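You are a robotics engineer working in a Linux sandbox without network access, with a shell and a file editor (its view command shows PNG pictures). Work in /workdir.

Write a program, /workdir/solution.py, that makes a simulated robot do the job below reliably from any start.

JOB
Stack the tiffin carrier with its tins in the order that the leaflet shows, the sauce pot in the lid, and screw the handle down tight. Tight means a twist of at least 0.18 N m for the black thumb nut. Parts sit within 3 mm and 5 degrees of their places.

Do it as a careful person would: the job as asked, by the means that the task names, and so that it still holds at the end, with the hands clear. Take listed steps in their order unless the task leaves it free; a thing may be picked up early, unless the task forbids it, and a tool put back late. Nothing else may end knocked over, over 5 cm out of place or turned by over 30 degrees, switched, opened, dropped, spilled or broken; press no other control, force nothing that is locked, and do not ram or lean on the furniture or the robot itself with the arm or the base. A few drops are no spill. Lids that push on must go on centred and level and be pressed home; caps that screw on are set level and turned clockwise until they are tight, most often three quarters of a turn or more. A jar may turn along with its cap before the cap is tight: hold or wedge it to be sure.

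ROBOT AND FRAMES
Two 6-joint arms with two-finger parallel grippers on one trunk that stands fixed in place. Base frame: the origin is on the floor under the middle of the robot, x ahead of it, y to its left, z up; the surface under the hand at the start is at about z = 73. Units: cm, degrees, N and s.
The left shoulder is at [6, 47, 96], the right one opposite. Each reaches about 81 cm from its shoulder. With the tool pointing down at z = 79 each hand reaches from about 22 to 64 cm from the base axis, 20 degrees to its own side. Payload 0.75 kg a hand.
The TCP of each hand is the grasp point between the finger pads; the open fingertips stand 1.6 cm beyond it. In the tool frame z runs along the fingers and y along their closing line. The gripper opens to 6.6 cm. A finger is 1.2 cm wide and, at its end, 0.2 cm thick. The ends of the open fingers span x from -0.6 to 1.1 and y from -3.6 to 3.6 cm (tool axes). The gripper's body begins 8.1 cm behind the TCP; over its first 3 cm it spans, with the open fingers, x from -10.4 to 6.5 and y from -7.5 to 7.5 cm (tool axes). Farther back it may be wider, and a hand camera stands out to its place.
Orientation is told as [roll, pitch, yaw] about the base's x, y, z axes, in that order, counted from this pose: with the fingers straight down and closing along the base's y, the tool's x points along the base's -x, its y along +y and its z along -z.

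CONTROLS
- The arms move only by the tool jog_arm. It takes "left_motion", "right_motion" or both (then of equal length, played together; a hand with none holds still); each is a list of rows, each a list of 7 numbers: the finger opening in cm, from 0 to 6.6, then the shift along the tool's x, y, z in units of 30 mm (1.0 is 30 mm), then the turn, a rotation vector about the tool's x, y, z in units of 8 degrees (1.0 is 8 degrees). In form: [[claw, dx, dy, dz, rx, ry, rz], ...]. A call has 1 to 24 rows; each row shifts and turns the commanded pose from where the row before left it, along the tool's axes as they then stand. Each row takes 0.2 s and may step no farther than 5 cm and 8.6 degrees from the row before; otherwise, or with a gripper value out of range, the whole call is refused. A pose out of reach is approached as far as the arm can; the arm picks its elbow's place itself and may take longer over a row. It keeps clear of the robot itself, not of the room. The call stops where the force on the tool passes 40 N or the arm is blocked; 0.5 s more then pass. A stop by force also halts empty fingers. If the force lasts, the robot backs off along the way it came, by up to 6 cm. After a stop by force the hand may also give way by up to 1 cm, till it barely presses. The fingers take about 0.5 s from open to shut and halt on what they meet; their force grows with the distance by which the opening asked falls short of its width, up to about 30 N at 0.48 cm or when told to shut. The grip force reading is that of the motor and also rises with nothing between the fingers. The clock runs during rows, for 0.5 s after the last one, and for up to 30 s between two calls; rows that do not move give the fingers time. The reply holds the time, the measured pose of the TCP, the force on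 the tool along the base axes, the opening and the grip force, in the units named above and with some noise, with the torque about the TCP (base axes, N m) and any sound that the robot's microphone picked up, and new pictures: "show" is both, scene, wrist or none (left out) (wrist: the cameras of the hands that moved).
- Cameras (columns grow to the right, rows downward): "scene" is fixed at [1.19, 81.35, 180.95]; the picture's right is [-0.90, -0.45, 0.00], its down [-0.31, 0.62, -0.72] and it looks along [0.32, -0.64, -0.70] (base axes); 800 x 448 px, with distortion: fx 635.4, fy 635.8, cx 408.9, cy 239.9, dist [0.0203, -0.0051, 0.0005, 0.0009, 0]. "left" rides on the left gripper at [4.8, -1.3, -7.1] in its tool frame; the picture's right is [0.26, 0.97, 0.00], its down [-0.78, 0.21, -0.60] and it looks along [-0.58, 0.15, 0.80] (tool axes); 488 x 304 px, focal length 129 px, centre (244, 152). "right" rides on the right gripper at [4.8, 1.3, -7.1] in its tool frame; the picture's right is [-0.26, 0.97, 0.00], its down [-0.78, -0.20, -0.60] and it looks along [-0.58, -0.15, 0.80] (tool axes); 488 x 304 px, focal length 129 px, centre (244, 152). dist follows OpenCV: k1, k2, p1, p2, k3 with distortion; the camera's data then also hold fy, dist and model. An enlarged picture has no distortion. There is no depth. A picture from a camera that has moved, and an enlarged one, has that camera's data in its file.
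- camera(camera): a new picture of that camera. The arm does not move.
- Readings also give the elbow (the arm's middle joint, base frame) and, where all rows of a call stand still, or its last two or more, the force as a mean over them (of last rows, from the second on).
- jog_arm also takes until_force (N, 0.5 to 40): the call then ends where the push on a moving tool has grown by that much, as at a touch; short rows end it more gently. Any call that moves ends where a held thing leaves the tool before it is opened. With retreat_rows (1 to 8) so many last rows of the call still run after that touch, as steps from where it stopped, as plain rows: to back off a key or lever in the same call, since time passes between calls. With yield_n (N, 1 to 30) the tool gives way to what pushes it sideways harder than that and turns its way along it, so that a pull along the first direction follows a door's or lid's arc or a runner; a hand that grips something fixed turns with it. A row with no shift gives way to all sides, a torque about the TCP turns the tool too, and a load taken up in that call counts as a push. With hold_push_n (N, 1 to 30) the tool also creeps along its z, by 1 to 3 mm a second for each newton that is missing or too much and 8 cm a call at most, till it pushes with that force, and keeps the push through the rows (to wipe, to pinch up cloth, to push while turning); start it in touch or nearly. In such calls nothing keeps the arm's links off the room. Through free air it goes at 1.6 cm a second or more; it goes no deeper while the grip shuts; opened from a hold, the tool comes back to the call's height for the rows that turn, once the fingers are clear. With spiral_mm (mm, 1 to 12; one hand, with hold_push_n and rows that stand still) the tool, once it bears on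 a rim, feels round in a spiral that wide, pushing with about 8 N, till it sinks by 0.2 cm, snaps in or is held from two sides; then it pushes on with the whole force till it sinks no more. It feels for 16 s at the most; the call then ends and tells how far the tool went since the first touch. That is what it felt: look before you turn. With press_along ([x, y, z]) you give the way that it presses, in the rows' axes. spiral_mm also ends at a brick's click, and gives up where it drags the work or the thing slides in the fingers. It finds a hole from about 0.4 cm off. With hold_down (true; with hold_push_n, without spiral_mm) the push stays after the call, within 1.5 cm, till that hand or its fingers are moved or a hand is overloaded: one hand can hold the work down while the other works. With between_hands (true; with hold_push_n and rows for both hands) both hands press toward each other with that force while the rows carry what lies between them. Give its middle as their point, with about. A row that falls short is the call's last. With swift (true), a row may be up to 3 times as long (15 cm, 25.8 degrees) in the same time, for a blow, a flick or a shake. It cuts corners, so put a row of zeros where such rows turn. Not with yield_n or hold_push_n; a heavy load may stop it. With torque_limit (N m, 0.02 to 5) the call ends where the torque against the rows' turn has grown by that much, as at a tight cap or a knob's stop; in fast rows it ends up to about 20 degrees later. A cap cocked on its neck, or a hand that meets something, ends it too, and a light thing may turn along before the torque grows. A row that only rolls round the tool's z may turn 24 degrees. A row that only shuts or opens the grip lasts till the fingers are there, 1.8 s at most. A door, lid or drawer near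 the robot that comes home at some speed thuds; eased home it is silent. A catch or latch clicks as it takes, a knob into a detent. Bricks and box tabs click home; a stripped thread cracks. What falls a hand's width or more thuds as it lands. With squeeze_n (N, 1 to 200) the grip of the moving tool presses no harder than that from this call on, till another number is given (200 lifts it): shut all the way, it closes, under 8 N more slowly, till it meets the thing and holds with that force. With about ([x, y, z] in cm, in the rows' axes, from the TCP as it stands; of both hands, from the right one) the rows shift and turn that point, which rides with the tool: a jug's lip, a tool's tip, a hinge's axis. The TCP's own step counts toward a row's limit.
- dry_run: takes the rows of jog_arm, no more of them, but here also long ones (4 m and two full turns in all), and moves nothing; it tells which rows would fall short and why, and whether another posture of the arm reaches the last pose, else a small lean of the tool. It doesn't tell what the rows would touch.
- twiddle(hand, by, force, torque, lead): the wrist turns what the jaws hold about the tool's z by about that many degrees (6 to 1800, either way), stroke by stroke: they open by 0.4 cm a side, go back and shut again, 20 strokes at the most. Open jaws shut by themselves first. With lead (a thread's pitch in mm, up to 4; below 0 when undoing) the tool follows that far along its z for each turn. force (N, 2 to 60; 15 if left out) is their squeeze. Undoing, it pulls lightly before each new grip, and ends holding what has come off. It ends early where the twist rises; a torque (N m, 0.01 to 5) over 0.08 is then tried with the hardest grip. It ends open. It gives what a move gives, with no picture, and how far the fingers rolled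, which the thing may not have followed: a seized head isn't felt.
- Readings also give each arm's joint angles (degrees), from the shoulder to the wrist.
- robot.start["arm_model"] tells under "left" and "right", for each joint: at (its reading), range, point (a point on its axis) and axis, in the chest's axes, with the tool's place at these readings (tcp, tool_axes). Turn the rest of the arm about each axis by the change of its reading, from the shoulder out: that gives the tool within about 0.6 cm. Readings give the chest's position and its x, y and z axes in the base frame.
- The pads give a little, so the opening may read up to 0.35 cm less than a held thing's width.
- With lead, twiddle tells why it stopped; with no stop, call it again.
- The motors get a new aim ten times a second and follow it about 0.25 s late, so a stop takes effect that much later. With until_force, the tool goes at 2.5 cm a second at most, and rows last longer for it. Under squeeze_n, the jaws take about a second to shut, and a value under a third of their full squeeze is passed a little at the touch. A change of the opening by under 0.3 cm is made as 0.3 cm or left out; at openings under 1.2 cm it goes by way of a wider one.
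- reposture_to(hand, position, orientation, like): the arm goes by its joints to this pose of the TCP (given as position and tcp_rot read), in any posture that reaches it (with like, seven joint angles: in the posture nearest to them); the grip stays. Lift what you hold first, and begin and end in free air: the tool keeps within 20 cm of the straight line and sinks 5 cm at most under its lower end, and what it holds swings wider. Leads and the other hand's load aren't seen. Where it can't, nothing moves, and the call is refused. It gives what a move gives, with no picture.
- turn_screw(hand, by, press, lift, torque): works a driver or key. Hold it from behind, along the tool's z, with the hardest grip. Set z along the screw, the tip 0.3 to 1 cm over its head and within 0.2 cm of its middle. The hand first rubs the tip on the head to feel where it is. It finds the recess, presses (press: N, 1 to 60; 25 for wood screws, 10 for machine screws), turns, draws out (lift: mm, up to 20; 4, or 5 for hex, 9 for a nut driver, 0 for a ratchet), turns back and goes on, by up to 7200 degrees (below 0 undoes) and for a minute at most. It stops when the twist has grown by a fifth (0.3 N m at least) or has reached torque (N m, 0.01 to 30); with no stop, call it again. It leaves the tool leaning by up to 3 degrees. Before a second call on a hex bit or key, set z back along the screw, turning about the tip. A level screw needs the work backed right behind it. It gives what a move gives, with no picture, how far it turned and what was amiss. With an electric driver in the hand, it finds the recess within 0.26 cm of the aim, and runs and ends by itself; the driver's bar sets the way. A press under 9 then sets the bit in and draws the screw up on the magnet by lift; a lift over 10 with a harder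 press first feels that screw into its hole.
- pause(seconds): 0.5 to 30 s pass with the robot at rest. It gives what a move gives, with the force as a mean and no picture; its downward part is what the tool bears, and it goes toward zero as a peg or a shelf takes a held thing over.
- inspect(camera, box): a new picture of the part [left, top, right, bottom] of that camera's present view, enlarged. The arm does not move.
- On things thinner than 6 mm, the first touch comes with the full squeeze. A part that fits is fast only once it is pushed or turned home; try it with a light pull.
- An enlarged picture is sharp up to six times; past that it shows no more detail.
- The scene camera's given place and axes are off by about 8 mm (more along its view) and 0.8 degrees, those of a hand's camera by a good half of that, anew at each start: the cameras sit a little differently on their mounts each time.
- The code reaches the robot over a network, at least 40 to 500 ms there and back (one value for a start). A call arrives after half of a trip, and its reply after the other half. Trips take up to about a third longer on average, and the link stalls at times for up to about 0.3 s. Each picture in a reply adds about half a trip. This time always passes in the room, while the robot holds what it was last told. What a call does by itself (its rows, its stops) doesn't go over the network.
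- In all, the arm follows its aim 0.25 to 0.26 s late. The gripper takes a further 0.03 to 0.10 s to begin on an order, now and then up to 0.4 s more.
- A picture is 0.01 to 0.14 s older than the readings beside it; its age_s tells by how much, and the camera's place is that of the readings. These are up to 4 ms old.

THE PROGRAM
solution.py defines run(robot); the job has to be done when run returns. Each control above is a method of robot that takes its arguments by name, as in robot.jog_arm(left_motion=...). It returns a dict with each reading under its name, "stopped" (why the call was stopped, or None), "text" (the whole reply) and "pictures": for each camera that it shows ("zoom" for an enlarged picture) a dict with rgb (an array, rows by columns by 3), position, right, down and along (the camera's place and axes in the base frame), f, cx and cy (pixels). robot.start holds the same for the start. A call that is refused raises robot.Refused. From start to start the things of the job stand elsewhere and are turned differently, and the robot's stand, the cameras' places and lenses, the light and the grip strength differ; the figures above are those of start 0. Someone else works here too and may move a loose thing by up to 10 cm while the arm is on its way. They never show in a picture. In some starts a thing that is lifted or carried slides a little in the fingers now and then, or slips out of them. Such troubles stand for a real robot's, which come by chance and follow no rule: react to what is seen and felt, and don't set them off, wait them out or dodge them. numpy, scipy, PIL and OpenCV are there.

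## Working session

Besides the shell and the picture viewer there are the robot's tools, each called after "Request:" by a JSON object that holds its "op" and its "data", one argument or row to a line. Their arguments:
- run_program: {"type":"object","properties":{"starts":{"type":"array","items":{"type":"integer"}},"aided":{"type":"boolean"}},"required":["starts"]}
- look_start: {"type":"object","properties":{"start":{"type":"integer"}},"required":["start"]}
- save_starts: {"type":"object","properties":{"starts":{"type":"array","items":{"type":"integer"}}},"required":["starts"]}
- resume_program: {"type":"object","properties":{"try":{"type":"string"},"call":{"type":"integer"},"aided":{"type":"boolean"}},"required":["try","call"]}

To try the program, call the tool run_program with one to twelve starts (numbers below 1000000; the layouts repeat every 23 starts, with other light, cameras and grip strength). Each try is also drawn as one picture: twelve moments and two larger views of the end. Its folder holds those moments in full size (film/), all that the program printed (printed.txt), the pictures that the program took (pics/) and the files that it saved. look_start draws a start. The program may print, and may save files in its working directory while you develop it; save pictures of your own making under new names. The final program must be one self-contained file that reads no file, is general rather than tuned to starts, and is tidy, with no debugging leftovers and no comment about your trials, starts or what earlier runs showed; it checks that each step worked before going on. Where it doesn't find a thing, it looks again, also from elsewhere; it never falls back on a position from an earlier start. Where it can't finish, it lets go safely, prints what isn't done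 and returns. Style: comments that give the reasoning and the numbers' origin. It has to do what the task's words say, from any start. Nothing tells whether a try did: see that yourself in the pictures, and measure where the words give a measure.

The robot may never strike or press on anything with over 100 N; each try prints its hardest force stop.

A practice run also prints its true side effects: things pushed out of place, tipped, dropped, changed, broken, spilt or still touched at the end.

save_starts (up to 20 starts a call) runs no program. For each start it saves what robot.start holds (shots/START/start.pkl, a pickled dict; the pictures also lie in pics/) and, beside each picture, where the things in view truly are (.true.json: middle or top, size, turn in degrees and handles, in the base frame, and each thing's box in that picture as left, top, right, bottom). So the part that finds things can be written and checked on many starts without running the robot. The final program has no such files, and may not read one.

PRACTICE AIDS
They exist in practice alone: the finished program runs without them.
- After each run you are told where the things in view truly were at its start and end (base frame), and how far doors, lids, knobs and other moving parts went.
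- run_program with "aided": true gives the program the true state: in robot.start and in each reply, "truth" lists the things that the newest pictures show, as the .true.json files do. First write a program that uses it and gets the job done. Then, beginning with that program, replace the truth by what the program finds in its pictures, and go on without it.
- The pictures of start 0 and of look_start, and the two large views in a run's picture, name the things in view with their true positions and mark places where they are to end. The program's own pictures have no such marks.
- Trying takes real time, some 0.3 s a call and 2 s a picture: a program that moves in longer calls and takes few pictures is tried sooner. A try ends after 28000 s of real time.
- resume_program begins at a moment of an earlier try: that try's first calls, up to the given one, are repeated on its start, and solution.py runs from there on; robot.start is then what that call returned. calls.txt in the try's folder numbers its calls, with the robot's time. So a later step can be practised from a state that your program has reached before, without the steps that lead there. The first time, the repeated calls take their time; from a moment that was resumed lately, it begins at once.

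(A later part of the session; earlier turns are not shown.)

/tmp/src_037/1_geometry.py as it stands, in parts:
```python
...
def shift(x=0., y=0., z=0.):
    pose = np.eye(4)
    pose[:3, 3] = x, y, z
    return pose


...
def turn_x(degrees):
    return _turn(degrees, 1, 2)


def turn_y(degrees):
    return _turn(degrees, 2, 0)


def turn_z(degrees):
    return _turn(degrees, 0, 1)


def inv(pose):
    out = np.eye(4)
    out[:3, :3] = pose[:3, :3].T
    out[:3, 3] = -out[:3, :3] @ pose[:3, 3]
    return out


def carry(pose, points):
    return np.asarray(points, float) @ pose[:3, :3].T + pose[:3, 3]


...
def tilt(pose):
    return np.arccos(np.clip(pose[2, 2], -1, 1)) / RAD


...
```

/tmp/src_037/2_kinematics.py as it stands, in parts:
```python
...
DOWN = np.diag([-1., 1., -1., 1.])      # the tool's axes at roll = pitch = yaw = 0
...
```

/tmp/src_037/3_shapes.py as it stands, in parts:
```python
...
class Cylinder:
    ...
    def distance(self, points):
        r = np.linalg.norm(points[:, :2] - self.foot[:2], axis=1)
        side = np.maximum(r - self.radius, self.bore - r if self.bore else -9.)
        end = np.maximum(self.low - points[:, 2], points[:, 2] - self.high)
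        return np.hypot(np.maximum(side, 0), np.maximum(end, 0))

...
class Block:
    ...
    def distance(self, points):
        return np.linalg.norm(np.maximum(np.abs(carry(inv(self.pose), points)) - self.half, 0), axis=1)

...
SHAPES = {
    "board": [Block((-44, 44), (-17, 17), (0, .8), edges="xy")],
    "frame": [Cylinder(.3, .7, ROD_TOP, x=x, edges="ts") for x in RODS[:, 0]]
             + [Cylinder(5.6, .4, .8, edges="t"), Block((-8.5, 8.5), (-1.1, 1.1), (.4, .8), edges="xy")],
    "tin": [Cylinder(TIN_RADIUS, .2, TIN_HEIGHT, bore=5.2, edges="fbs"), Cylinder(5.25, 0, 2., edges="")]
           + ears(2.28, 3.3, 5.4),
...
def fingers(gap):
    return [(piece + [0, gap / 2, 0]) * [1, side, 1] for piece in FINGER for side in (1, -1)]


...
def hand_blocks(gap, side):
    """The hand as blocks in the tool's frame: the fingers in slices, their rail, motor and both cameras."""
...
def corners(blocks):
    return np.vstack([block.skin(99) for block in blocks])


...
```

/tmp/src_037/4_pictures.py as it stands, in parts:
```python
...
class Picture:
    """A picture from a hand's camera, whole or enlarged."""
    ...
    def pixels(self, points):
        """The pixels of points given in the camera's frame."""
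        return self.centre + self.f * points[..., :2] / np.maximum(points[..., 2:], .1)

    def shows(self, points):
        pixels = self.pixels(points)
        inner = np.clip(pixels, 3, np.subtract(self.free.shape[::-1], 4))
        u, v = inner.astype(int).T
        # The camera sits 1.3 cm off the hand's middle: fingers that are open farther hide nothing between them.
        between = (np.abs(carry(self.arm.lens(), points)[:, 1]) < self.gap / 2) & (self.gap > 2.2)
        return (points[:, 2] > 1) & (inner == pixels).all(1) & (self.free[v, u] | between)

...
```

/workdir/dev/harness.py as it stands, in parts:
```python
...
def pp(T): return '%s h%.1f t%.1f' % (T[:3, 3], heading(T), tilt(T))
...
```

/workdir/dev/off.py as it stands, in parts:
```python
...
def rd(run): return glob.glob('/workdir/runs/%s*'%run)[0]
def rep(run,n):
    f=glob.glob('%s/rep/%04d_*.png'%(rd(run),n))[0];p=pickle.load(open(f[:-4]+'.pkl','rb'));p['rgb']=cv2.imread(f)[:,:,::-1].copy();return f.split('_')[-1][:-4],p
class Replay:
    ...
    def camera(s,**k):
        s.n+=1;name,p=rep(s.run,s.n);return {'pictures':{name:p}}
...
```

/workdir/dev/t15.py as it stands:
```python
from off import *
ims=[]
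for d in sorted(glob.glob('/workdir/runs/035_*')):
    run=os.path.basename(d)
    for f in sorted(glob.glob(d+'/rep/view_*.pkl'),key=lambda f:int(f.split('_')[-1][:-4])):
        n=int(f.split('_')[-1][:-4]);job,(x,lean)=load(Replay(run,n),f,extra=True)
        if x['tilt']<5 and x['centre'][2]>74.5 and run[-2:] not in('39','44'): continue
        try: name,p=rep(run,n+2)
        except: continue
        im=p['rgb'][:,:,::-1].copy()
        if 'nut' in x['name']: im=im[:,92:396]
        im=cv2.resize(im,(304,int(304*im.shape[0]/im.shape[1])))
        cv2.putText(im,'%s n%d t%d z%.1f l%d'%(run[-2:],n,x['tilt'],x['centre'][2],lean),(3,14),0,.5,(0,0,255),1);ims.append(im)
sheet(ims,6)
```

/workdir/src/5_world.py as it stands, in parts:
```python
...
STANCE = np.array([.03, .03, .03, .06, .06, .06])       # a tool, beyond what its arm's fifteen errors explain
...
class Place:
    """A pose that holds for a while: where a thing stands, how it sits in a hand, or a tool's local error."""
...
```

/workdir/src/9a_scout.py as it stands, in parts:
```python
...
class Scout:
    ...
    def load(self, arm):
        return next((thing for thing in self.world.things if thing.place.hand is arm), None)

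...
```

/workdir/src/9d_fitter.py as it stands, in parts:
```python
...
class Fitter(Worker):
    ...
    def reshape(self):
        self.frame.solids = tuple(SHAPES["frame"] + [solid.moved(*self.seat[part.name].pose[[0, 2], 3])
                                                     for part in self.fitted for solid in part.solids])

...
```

```bash
cd /workdir/dev; python t15.py; cat t17.py
```

```text
exec(open('/workdir/dev/off.py').read())
def marks(W,p,t,k,im=None):
    P=inv(p.camera())@p.pose_of(t);f=W.fit(p,t,.01)
    if im is None: im=draw(p,[],k)
    if not f: return im
    eye=inv(P)[:3,3];pts,dirs=outline(t.solids,eye,max(.05,3*np.linalg.norm(P[:3,3])/p.f/k*1.5),lambda x:p.shows(carry(P,x)))
    for o in W.things:
        if o not in(t,W.board):
            for s in o.solids: kp=~s.hides(carry(inv(o.pose)@t.pose,pts),carry(inv(o.pose),p.camera()[:3,3]),0.);pts,dirs=pts[kp],dirs[kp]
    _,px,nm=p.project(P,pts,dirs);off,w=p.nearest_edges(px,nm,2);ok=(np.abs(off)<.8)&(w>0)
    im=draw(p,px[ok],k,im,(0,255,255));return draw(p,px[~ok],k,im,(0,0,255))
def crop(p,im,t,k,w=640,h=480):
    c=(p.pixels(carry(inv(p.camera())@p.pose_of(t),[[0,0,2]]))[0]*k).astype(int);x=np.clip(c[0]-w//2,0,im.shape[1]-w);y=np.clip(c[1]-h//2,0,im.shape[0]-h);return im[y:y+h,x:x+w]
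def obs(run,n):
    SEEN.clear();job,a,kw=replay(run,'observe',n)
    try: job.observe(*a,**kw)
    except Exception as e: print('EXC',repr(e))
    return job,a[0],list(SEEN)
if __name__=='__main__':
    ims=[]
    for spec in sys.argv[1:]:
        s,n=spec.split(':');run='036_start'+s if '_' not in s else s
        n=max(int(f.split('_')[-1][:-4]) for f in glob.glob(rd(run)+'/rep/observe_*') if int(f.split('_')[-1][:-4])<int(n))
        job,t,ps=obs(run,n)
        for p,k in zip(ps[:3],(4,3,1.6)):
            im=marks(job.world,p,t,k)
            if k!=3: im=marks(job.world,p,job.frame,k,im)
            ims.append(crop(p,im,t,k))
    sheet(ims,3)
```

View /workdir/pics/a.png

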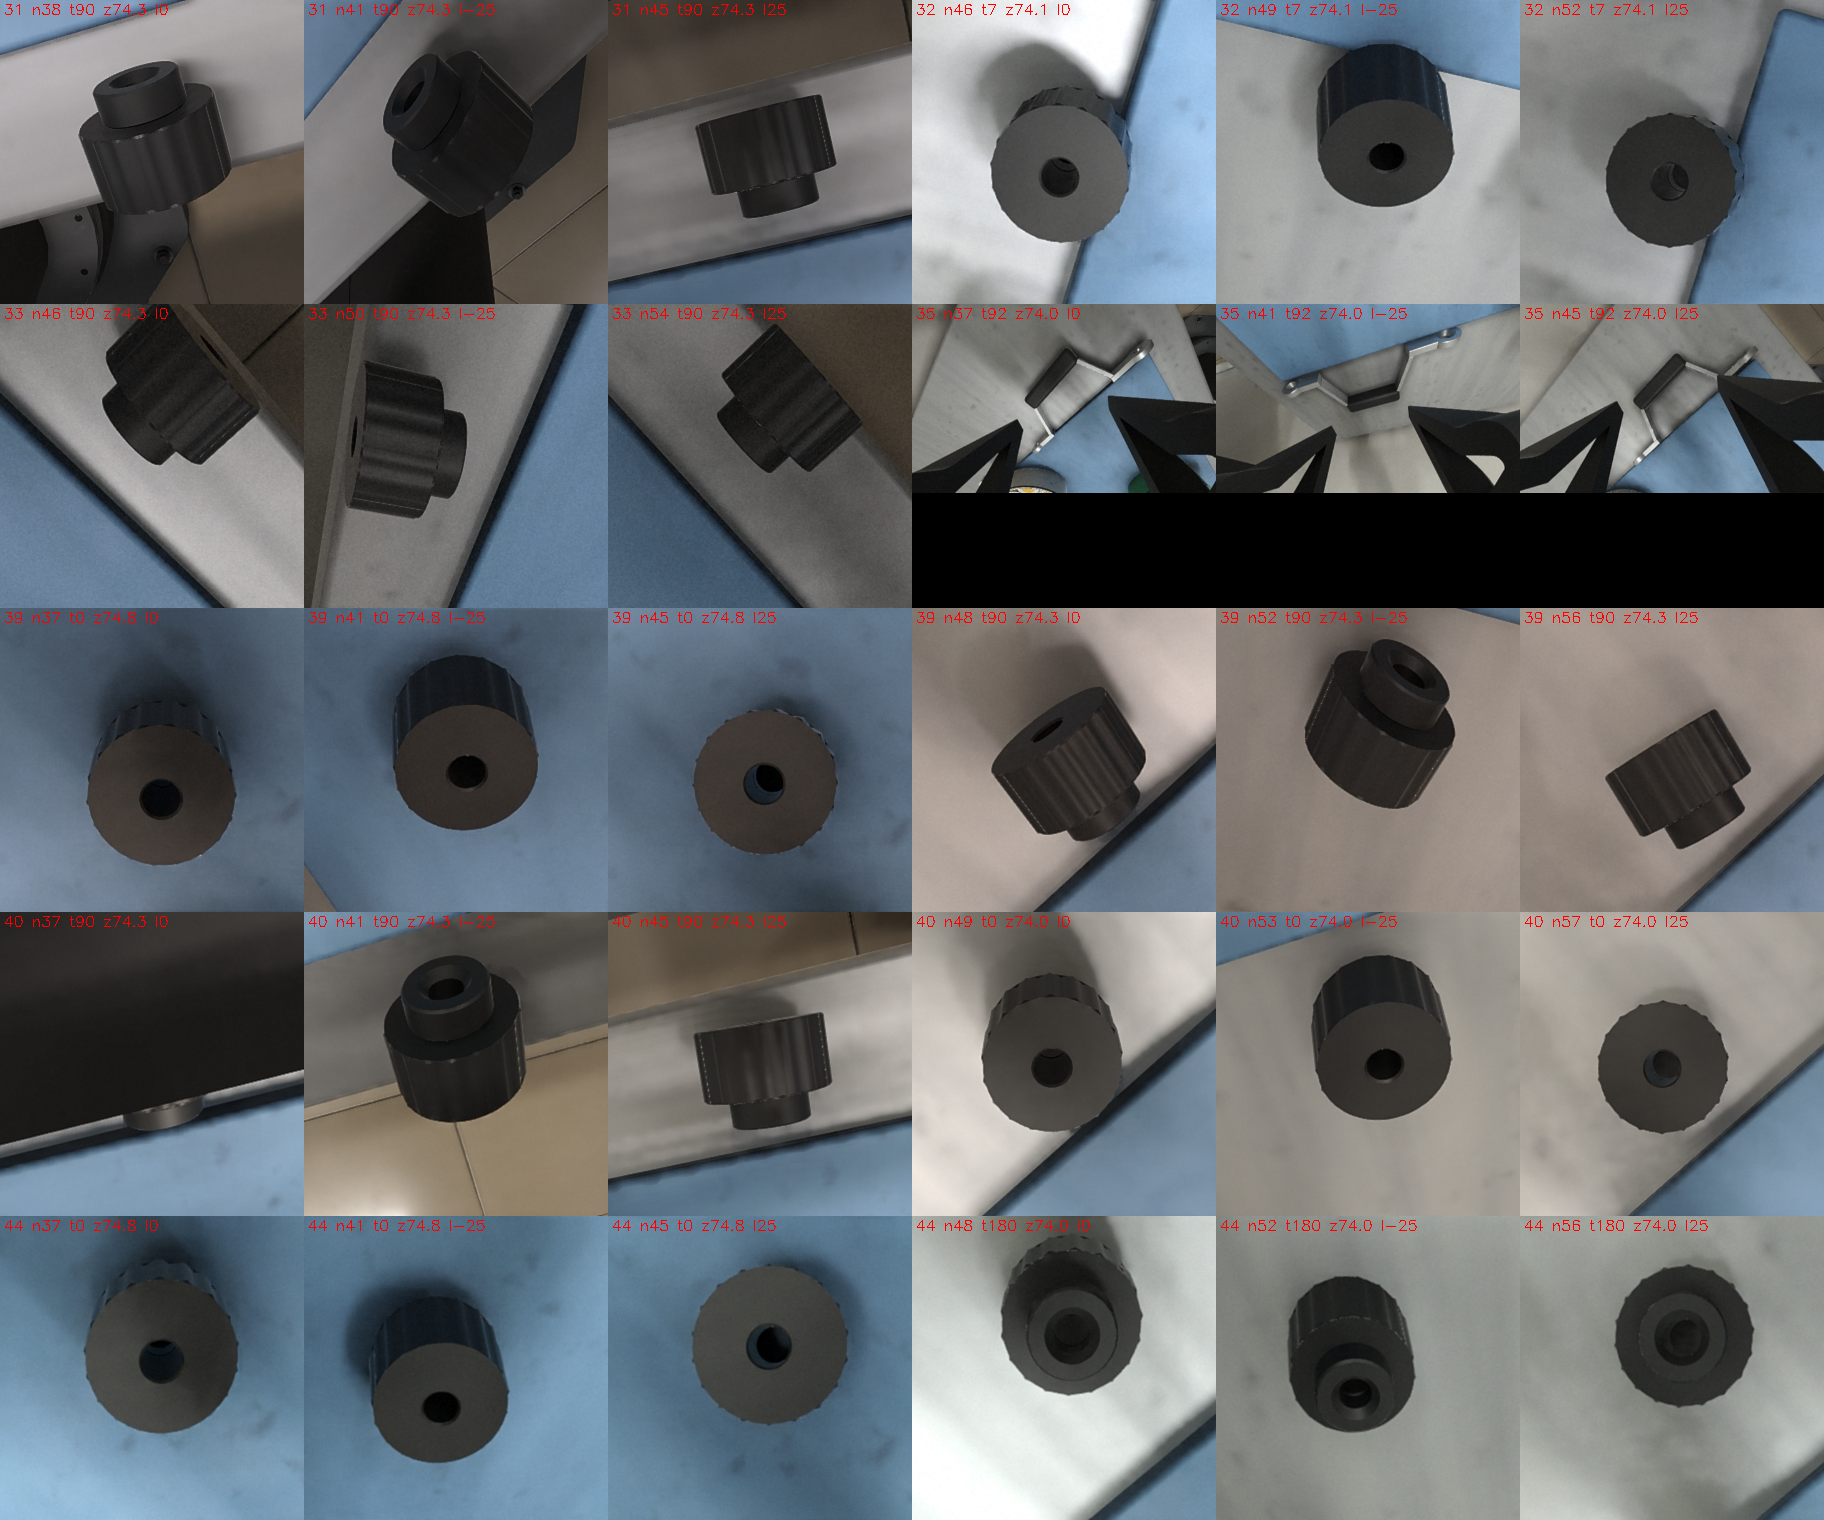

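```bash
cd /workdir; python - <<'E'
import cv2,glob,numpy as np
a=cv2.imread(glob.glob('shots/17/pics/*scene.png')[0]);a=cv2.resize(a,None,fx=1.5,fy=1.5)
ims=[cv2.resize(cv2.imread(f'runs/035_start40/rep/{n}_right.png'),(600,374)) for n in ('0023','0027','0033','0035')]
o=np.vstack([a,np.hstack(ims[:2]),np.hstack(ims[2:])]);cv2.imwrite('pics/a.png',o)
E
ls runs/035_start40/rep | tr '\n' ' '; cat runs/035_start40/log.txt | cut -c1-200 | head -40
```

```text
0008_left.pkl 0008_left.png 0010_left.pkl 0010_left.png 0012_left.pkl 0012_left.png 0014_left.pkl 0014_left.png 0016_left.pkl 0016_left.png 0018_left.pkl 0018_left.png 0020_left.pkl 0020_left.png 0023_right.pkl 0023_right.png 0025_right.pkl 0025_right.png 0027_right.pkl 0027_right.png 0029_right.pkl 0029_right.png 0031_right.pkl 0031_right.png 0033_right.pkl 0033_right.png 0035_right.pkl 0035_right.png 0038_right.pkl 0038_right.png 0039_zoom.pkl 0039_zoom.png 0042_right.pkl 0042_right.png 0043_zoom.pkl 0043_zoom.png 0046_right.pkl 0046_right.png 0047_zoom.pkl 0047_zoom.png 0050_right.pkl 0050_right.png 0051_zoom.pkl 0051_zoom.png 0054_right.pkl 0054_right.png 0055_zoom.pkl 0055_zoom.png 0058_right.pkl 0058_right.png 0059_zoom.pkl 0059_zoom.png state_36.pkl view_37.pkl view_41.pkl view_45.pkl view_49.pkl view_53.pkl view_57.pkl [36] found green tin 1.38 [ 33.25 -31.78  73.8 ] h89.8 t0.0 [0.83 0.86 0.68 0.81 0.89 0.91]
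[36] found red tin 1.26 [48.82  9.06 73.8 ] h89.9 t0.1 [0.92 0.74 0.62 0.89 0.84 0.95 0.91 0.8 ]
[36] found white tin 1.61 [ 48.75 -31.93  73.8 ] h89.9 t0.0 [0.77 0.77 0.88 0.93 0.96 0.89 0.83 0.89]
[36] found yellow tin 1.26 [33.31  9.15 73.82] h90.0 t0.1 [0.8  0.8  0.89 0.79 0.93 0.9  0.79]
[36] found lid 1.54 [38.16 29.3  73.78] h148.3 t0.0 [0.91 0.83 0.79 0.84 0.73 0.84 0.92 0.94]
[36] found frame 1.4 [ 42.81 -11.4   73.81] h90.0 t0.1 [0.87 0.87 0.86 0.93 1.   0.98 1.   0.96 0.89]
[36] found pot 1.52 [23.09  3.9  74.13] h0.2 t8.5 [1.   1.   0.89]
[36] found handle 1.28 [ 28.44 -46.83  73.87] h160.1 t0.2 [0.71 0.97 0.75 0.84 0.79]
[36] found nut 1 1.54 [ 34.01 -57.21  73.52] h-0.2 t11.7 [0.73 0.6 ]
[36] found nut 2 1.02 [ 20.75 -35.23  73.07] h-1.8 t5.2 [0.78 0.64 0.58 0.67]
[36] SAVED surveyed
[36] {'name': 'black thumb nut', 'centre': [20.9, -35.2, 74.3], 'size': [2.6, 2.6, 2.0], 'yaw': -94.0, 'tilt': 90, 'foot_top_z': [72.9, 75.7]}
[47] {'name': 'black thumb nut', 'centre': [33.7, -57.2, 74.0], 'size': [2.6, 2.6, 2.0], 'yaw': -83.0, 'tilt': 0, 'foot_top_z': [73.0, 75.0]}
```

View /workdir/pics/a.png

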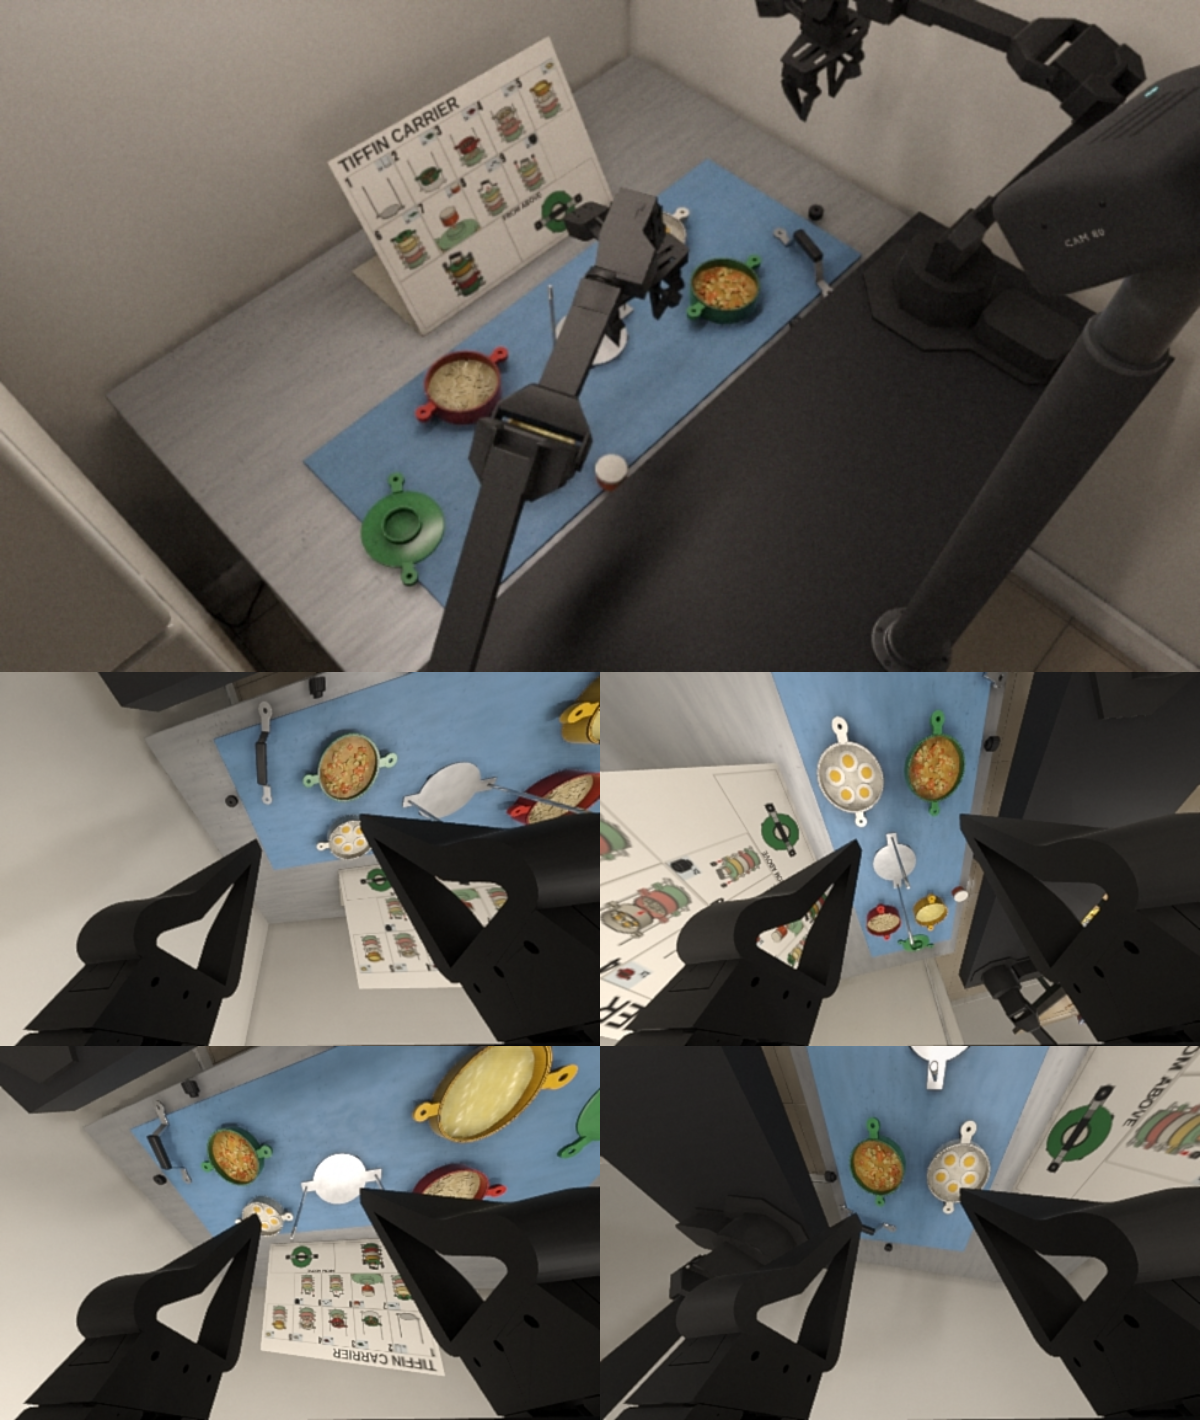

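```bash
cd /workdir/dev; cat > t27.py <<'E'
from off import *
for run in ('035_start40','035_start31','035_start33'):
    f=glob.glob(rd(run)+'/rep/state_*')[0];job=load(Replay(run,0),f)
    ps=[]
    for g in sorted(glob.glob(rd(run)+'/rep/*_right.png')):
        n=int(g.split('/')[-1][:4]);name,p=rep(run,n);a=job.right;a.gap=6.6;a.stance=Place(shift(),STANCE);ps.append(Picture(p,a))
    xs=np.arange(12,26,.1);zs=np.arange(70,90,.1);S=np.zeros((len(xs),len(zs)))
    for p in ps:
        gx=cv2.Sobel(p.smooth,-1,1,0);gy=cv2.Sobel(p.smooth,-1,0,1);m=np.sqrt((gx**2+gy**2).sum(2));m=m/(m+15)
        C=inv(p.camera())
        for y in np.arange(-55,0,2.):
            P=np.dstack([*np.meshgrid(xs,[y],zs,indexing='ij')]).reshape(len(xs),3,len(zs)) if 0 else np.stack(np.meshgrid(xs,[y],zs,indexing='ij'),-1).reshape(-1,3)
            Q=carry(C,P);ok=p.shows(Q);px=np.clip(p.pixels(Q),0,[486,302]).astype(np.float32)
            S+=(cv2.remap(m,px.reshape(len(xs),len(zs),2),None,cv2.INTER_LINEAR)*ok.reshape(S.shape))
    from scipy.ndimage import maximum_filter
    pk=np.argwhere((S==maximum_filter(S,9)));pk=pk[np.argsort(-S[tuple(pk.T)])][:7]
    print(run,[(round(xs[i],1),round(zs[j],1),int(S[i,j])) for i,j in pk], pp(job.world.board.pose))
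E
python t27.py
```

```text
035_start40 [(22.6, 73.4, 106), (19.4, 73.1, 101), (21.1, 70.6, 95), (17.8, 77.1, 91), (17.7, 70.8, 85), (17.0, 70.0, 85), (18.1, 71.4, 85)] [ 39.75 -11.38  73.  ] h89.9 t0.0
035_start31 [(24.2, 72.6, 115), (24.0, 70.0, 99), (25.8, 70.0, 87), (25.5, 75.5, 82), (17.9, 77.3, 73), (24.7, 77.1, 70), (23.3, 74.0, 56)] [44.69 -6.2  73.  ] h90.1 t0.0
035_start33 [(25.8, 71.1, 70), (25.7, 72.2, 69), (24.4, 70.0, 69), (24.3, 71.7, 68), (24.1, 73.0, 67), (23.8, 70.2, 67), (25.9, 74.0, 66)] [54.11 -7.06 73.  ] h89.2 t0.0
```

```bash
cd /workdir/dev; cat > t28.py <<'E'
from off import *
from scipy.spatial import ConvexHull
def dense(gap):
    out=[]
    for piece in fingers(gap)[:2]:
        w=np.random.default_rng(0).dirichlet(np.ones(len(piece))*.15,30000);out.append(w@piece)
    return out
H=SHAPES['handle'];rest=shift(z=1.1)@turn_x(93)
def leg(s,along,up,lean,depth):
    # frame: z = handle's y (up when lying), x = along the leg toward the grip, y = normal
    base=shift(s*4.62,0,.2)@turn_y(-s*23.3)@shift(0,up,along)@turn_x(-90)@turn_z(-90)
    return base@DOWN@turn_y(lean)@shift(-.2,0,depth-1.6)
for s in (1,-1):
  for lean in (35,40,45):
    for along in (1.2,1.6,2.):
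      for up,depth in ((0,.3),(.3,.5),(.35,.3)):
        g=leg(s,along,up,lean,depth)
        res=[]
        for gap in (.4,1.8):
            P=carry(g,np.vstack(dense(gap)));res+=[H[0].distance(P).min(),min(h.distance(P).min() for h in H[3:])]
        c=corners(hand_blocks(1.8,1));body=c[c[:,2]<-2];tip=np.vstack(dense(1.8))
        print(s,lean,along,up,depth,'bar/foot',np.array(res),'lying body/tip %.2f %.2f'%(carry(rest@g,body)[:,2].min(),carry(rest@g,tip)[:,2].min()),'upright %.2f %.2f'%(carry(g,body)[:,2].min(),carry(g,tip)[:,2].min()),'lean %.0f'%(180-tilt(g)))
E
python t28.py
```

```text
1 35 1.2 0 0.3 bar/foot [0.1  0.14 0.26 0.41] lying body/tip 2.16 0.28 upright 0.01 0.01 lean 58
1 35 1.2 0.3 0.5 bar/foot [0.22 0.03 0.43 0.31] lying body/tip 2.30 0.42 upright -0.10 -0.09 lean 58
1 35 1.2 0.35 0.3 bar/foot [0.31 0.14 0.53 0.41] lying body/tip 2.51 0.63 upright 0.01 0.01 lean 58
1 35 1.6 0 0.3 bar/foot [0.   0.48 0.04 0.78] lying body/tip 2.14 0.26 upright 0.38 0.38 lean 58
1 35 1.6 0.3 0.5 bar/foot [0.03 0.38 0.2  0.68] lying body/tip 2.28 0.40 upright 0.27 0.27 lean 58
1 35 1.6 0.35 0.3 bar/foot [0.1  0.48 0.3  0.78] lying body/tip 2.49 0.61 upright 0.38 0.38 lean 58
1 35 2.0 0 0.3 bar/foot [0.   0.87 0.   1.15] lying body/tip 2.12 0.24 upright 0.74 0.75 lean 58
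1 35 2.0 0.3 0.5 bar/foot [0.   0.76 0.02 1.04] lying body/tip 2.26 0.38 upright 0.64 0.64 lean 58
1 35 2.0 0.35 0.3 bar/foot [0.   0.87 0.06 1.15] lying body/tip 2.47 0.59 upright 0.74 0.75 lean 58
1 40 1.2 0 0.3 bar/foot [0.   0.16 0.02 0.44] lying body/tip 0.91 0.24 upright 0.43 0.04 lean 54
1 40 1.2 0.3 0.5 bar/foot [0.06 0.04 0.21 0.32] lying body/tip 1.06 0.40 upright 0.32 -0.08 lean 54
1 40 1.2 0.35 0.3 bar/foot [0.12 0.16 0.31 0.44] lying body/tip 1.26 0.59 upright 0.43 0.04 lean 54
1 40 1.6 0 0.3 bar/foot [0.   0.51 0.   0.81] lying body/tip 0.89 0.23 upright 0.80 0.40 lean 54
1 40 1.6 0.3 0.5 bar/foot [0.   0.39 0.01 0.69] lying body/tip 1.04 0.38 upright 0.68 0.29 lean 54
1 40 1.6 0.35 0.3 bar/foot [0.   0.51 0.09 0.81] lying body/tip 1.24 0.58 upright 0.80 0.40 lean 54
1 40 2.0 0 0.3 bar/foot [0.   0.9  0.   1.17] lying body/tip 0.87 0.21 upright 1.17 0.77 lean 54
1 40 2.0 0.3 0.5 bar/foot [0.   0.77 0.   1.06] lying body/tip 1.02 0.36 upright 1.05 0.65 lean 54
1 40 2.0 0.35 0.3 bar/foot [0.   0.9  0.   1.17] lying body/tip 1.22 0.56 upright 1.17 0.77 lean 54
1 45 1.2 0 0.3 bar/foot [0.   0.19 0.   0.47] lying body/tip -0.34 0.21 upright 0.86 0.07 lean 50
1 45 1.2 0.3 0.5 bar/foot [0.   0.06 0.   0.34] lying body/tip -0.18 0.38 upright 0.73 -0.06 lean 50
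1 45 1.2 0.35 0.3 bar/foot [0.   0.21 0.06 0.48] lying body/tip 0.01 0.56 upright 0.86 0.07 lean 50
1 45 1.6 0 0.3 bar/foot [0.   0.54 0.   0.84] lying body/tip -0.36 0.20 upright 1.22 0.44 lean 50
1 45 1.6 0.3 0.5 bar/foot [0.   0.41 0.   0.71] lying body/tip -0.20 0.36 upright 1.09 0.31 lean 50
1 45 1.6 0.35 0.3 bar/foot [0.   0.55 0.   0.84] lying body/tip -0.01 0.54 upright 1.22 0.44 lean 50
1 45 2.0 0 0.3 bar/foot [0.   0.93 0.   1.2 ] lying body/tip -0.38 0.18 upright 1.59 0.80 lean 50
1 45 2.0 0.3 0.5 bar/foot [0.   0.79 0.   1.08] lying body/tip -0.22 0.34 upright 1.46 0.67 lean 50
1 45 2.0 0.35 0.3 bar/foot [0.   0.93 0.   1.21] lying body/tip -0.03 0.53 upright 1.59 0.80 lean 50
-1 35 1.2 0 0.3 bar/foot [0.1  0.14 0.26 0.41] lying body/tip 2.16 0.28 upright -0.52 0.01 lean 58
-1 35 1.2 0.3 0.5 bar/foot [0.22 0.03 0.43 0.31] lying body/tip 2.30 0.42 upright -0.62 -0.09 lean 58
-1 35 1.2 0.35 0.3 bar/foot [0.31 0.14 0.53 0.41] lying body/tip 2.51 0.63 upright -0.52 0.01 lean 58
-1 35 1.6 0 0.3 bar/foot [0.   0.48 0.04 0.78] lying body/tip 2.14 0.26 upright -0.15 0.38 lean 58
-1 35 1.6 0.3 0.5 bar/foot [0.03 0.38 0.2  0.68] lying body/tip 2.28 0.40 upright -0.25 0.27 lean 58
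-1 35 1.6 0.35 0.3 bar/foot [0.1  0.48 0.3  0.78] lying body/tip 2.49 0.61 upright -0.15 0.38 lean 58
-1 35 2.0 0 0.3 bar/foot [0.   0.87 0.   1.15] lying body/tip 2.12 0.24 upright 0.22 0.75 lean 58
-1 35 2.0 0.3 0.5 bar/foot [0.   0.76 0.02 1.04] lying body/tip 2.26 0.38 upright 0.11 0.64 lean 58
-1 35 2.0 0.35 0.3 bar/foot [0.   0.87 0.06 1.15] lying body/tip 2.47 0.59 upright 0.22 0.75 lean 58
-1 40 1.2 0 0.3 bar/foot [0.   0.16 0.02 0.44] lying body/tip 0.91 0.24 upright 0.29 0.04 lean 54
-1 40 1.2 0.3 0.5 bar/foot [0.06 0.04 0.21 0.32] lying body/tip 1.06 0.40 upright 0.17 -0.08 lean 54
-1 40 1.2 0.35 0.3 bar/foot [0.12 0.16 0.31 0.44] lying body/tip 1.26 0.59 upright 0.29 0.04 lean 54
-1 40 1.6 0 0.3 bar/foot [0.   0.51 0.   0.81] lying body/tip 0.89 0.23 upright 0.66 0.40 lean 54
-1 40 1.6 0.3 0.5 bar/foot [0.   0.39 0.01 0.69] lying body/tip 1.04 0.38 upright 0.54 0.29 lean 54
-1 40 1.6 0.35 0.3 bar/foot [0.   0.51 0.09 0.81] lying body/tip 1.24 0.58 upright 0.66 0.40 lean 54
-1 40 2.0 0 0.3 bar/foot [0.   0.9  0.   1.17] lying body/tip 0.87 0.21 upright 1.02 0.77 lean 54
-1 40 2.0 0.3 0.5 bar/foot [0.   0.77 0.   1.06] lying body/tip 1.02 0.36 upright 0.90 0.65 lean 54
-1 40 2.0 0.35 0.3 bar/foot [0.   0.9  0.   1.17] lying body/tip 1.22 0.56 upright 1.02 0.77 lean 54
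-1 45 1.2 0 0.3 bar/foot [0.   0.19 0.   0.47] lying body/tip -0.34 0.21 upright 0.86 0.07 lean 50
-1 45 1.2 0.3 0.5 bar/foot [0.   0.06 0.   0.34] lying body/tip -0.18 0.38 upright 0.73 -0.06 lean 50
-1 45 1.2 0.35 0.3 bar/foot [0.   0.21 0.06 0.48] lying body/tip 0.01 0.56 upright 0.86 0.07 lean 50
-1 45 1.6 0 0.3 bar/foot [0.   0.54 0.   0.84] lying body/tip -0.36 0.20 upright 1.22 0.44 lean 50
-1 45 1.6 0.3 0.5 bar/foot [0.   0.41 0.   0.71] lying body/tip -0.20 0.36 upright 1.09 0.31 lean 50
-1 45 1.6 0.35 0.3 bar/foot [0.   0.55 0.   0.84] lying body/tip -0.01 0.54 upright 1.22 0.44 lean 50
-1 45 2.0 0 0.3 bar/foot [0.   0.93 0.   1.2 ] lying body/tip -0.38 0.18 upright 1.59 0.80 lean 50
-1 45 2.0 0.3 0.5 bar/foot [0.   0.79 0.   1.08] lying body/tip -0.22 0.34 upright 1.46 0.67 lean 50
-1 45 2.0 0.35 0.3 bar/foot [0.   0.93 0.   1.21] lying body/tip -0.03 0.53 upright 1.59 0.80 lean 50
```

```bash
cd /workdir; cp -r src /tmp/src_042; cat dev/ed.py; cat dev/t21.py | head -40; cat dev/sim.py | head -60
```

```text
def sub(f,a,b,c=1):
    s=open('/workdir/src/'+f).read(); assert s.count(a)>=1,(f,a); assert c!=1 or s.count(a)==1,(f,a,s.count(a)); open('/workdir/src/'+f,'w').write(s.replace(a,b))
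def cut(f,a,b,new):
    s=open('/workdir/src/'+f).read(); i=s.index(a); j=s.index(b,i+1) if b else len(s); open('/workdir/src/'+f,'w').write(s[:i]+new+s[j:])
# replay observe/gauge; write log like the online one
exec(open('/workdir/dev/bench.py').read())
import io
tag=sys.argv[3]
for run in sorted({r for r,n in states('036_*','observe')})[int(sys.argv[1])::int(sys.argv[2])]:
    LOG[0]=open(f'/tmp/{tag}_{run}.txt','w');T=0
    S=[(n,'observe') for r,n in states(run,'observe')]+[(n,'gauge') for r,n in states(run,'gauge')][:16]
    for n,name in sorted(S):
        job,a,k=state(run,name,n);_rb[0]=job.left.robot;t0=time.time()
        try: getattr(job,name)(*a,**k)
        except Trouble as e: debug('EXC',name,e)
        T+=time.time()-t0
    print(run,len(S),T)
# kinematic mock of the whole job with perfect perception
from off import *
NAMES={'green':'green tin','red ':'red tin','white':'white tin','yellow':'yellow tin','lid':'lid','frame':'frame','pot':'pot','handle':'handle','nut':'nut'}
class Mock:
    def __init__(s,st): s.start=pickle.load(open(f'/workdir/shots/{st}/start.pkl','rb'));s.n=0
def make(cls,st,upright_only=True):
    job=cls(Mock(st));W=job.world;k=0
    for t in truth(st):
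        if 'board' in t['name']:
            W.board=Thing('board','board',Place(shift(*t['centre'][:2],73)@turn_z(t['yaw']),FLAT));W.things.append(W.board)
    for t in truth(st):
        for a,b in NAMES.items():
            if a in t['name'] and 'leaflet' not in t['name']:
                if b=='nut': k+=1;b='nut %d'%k
                th=job.part[b];P=shift(*t['centre'])@turn_z(t['yaw'])
                if t['tilt']>45 and not upright_only: P=P@turn_x(t['tilt'])
                th.place=Place(P@shift(z=-t['size'][2]/2),FLAT);W.things.append(th)
    for a in job.arms:
        def send(aims,a=a,**k):
            a.aim=a.read=aims[-1];a.gap=a.claw;a.robot.n+=1
        a.send=send;a.synced=True;a.aim=a.read=a.parked
        a.follow=lambda q,a=a,**k:a.send([a.forward(x) for x in q]) if len(q) else None
        a.picture=lambda:None
    job.confirm=lambda *a:True;job.track=lambda *a:None
    return job
```

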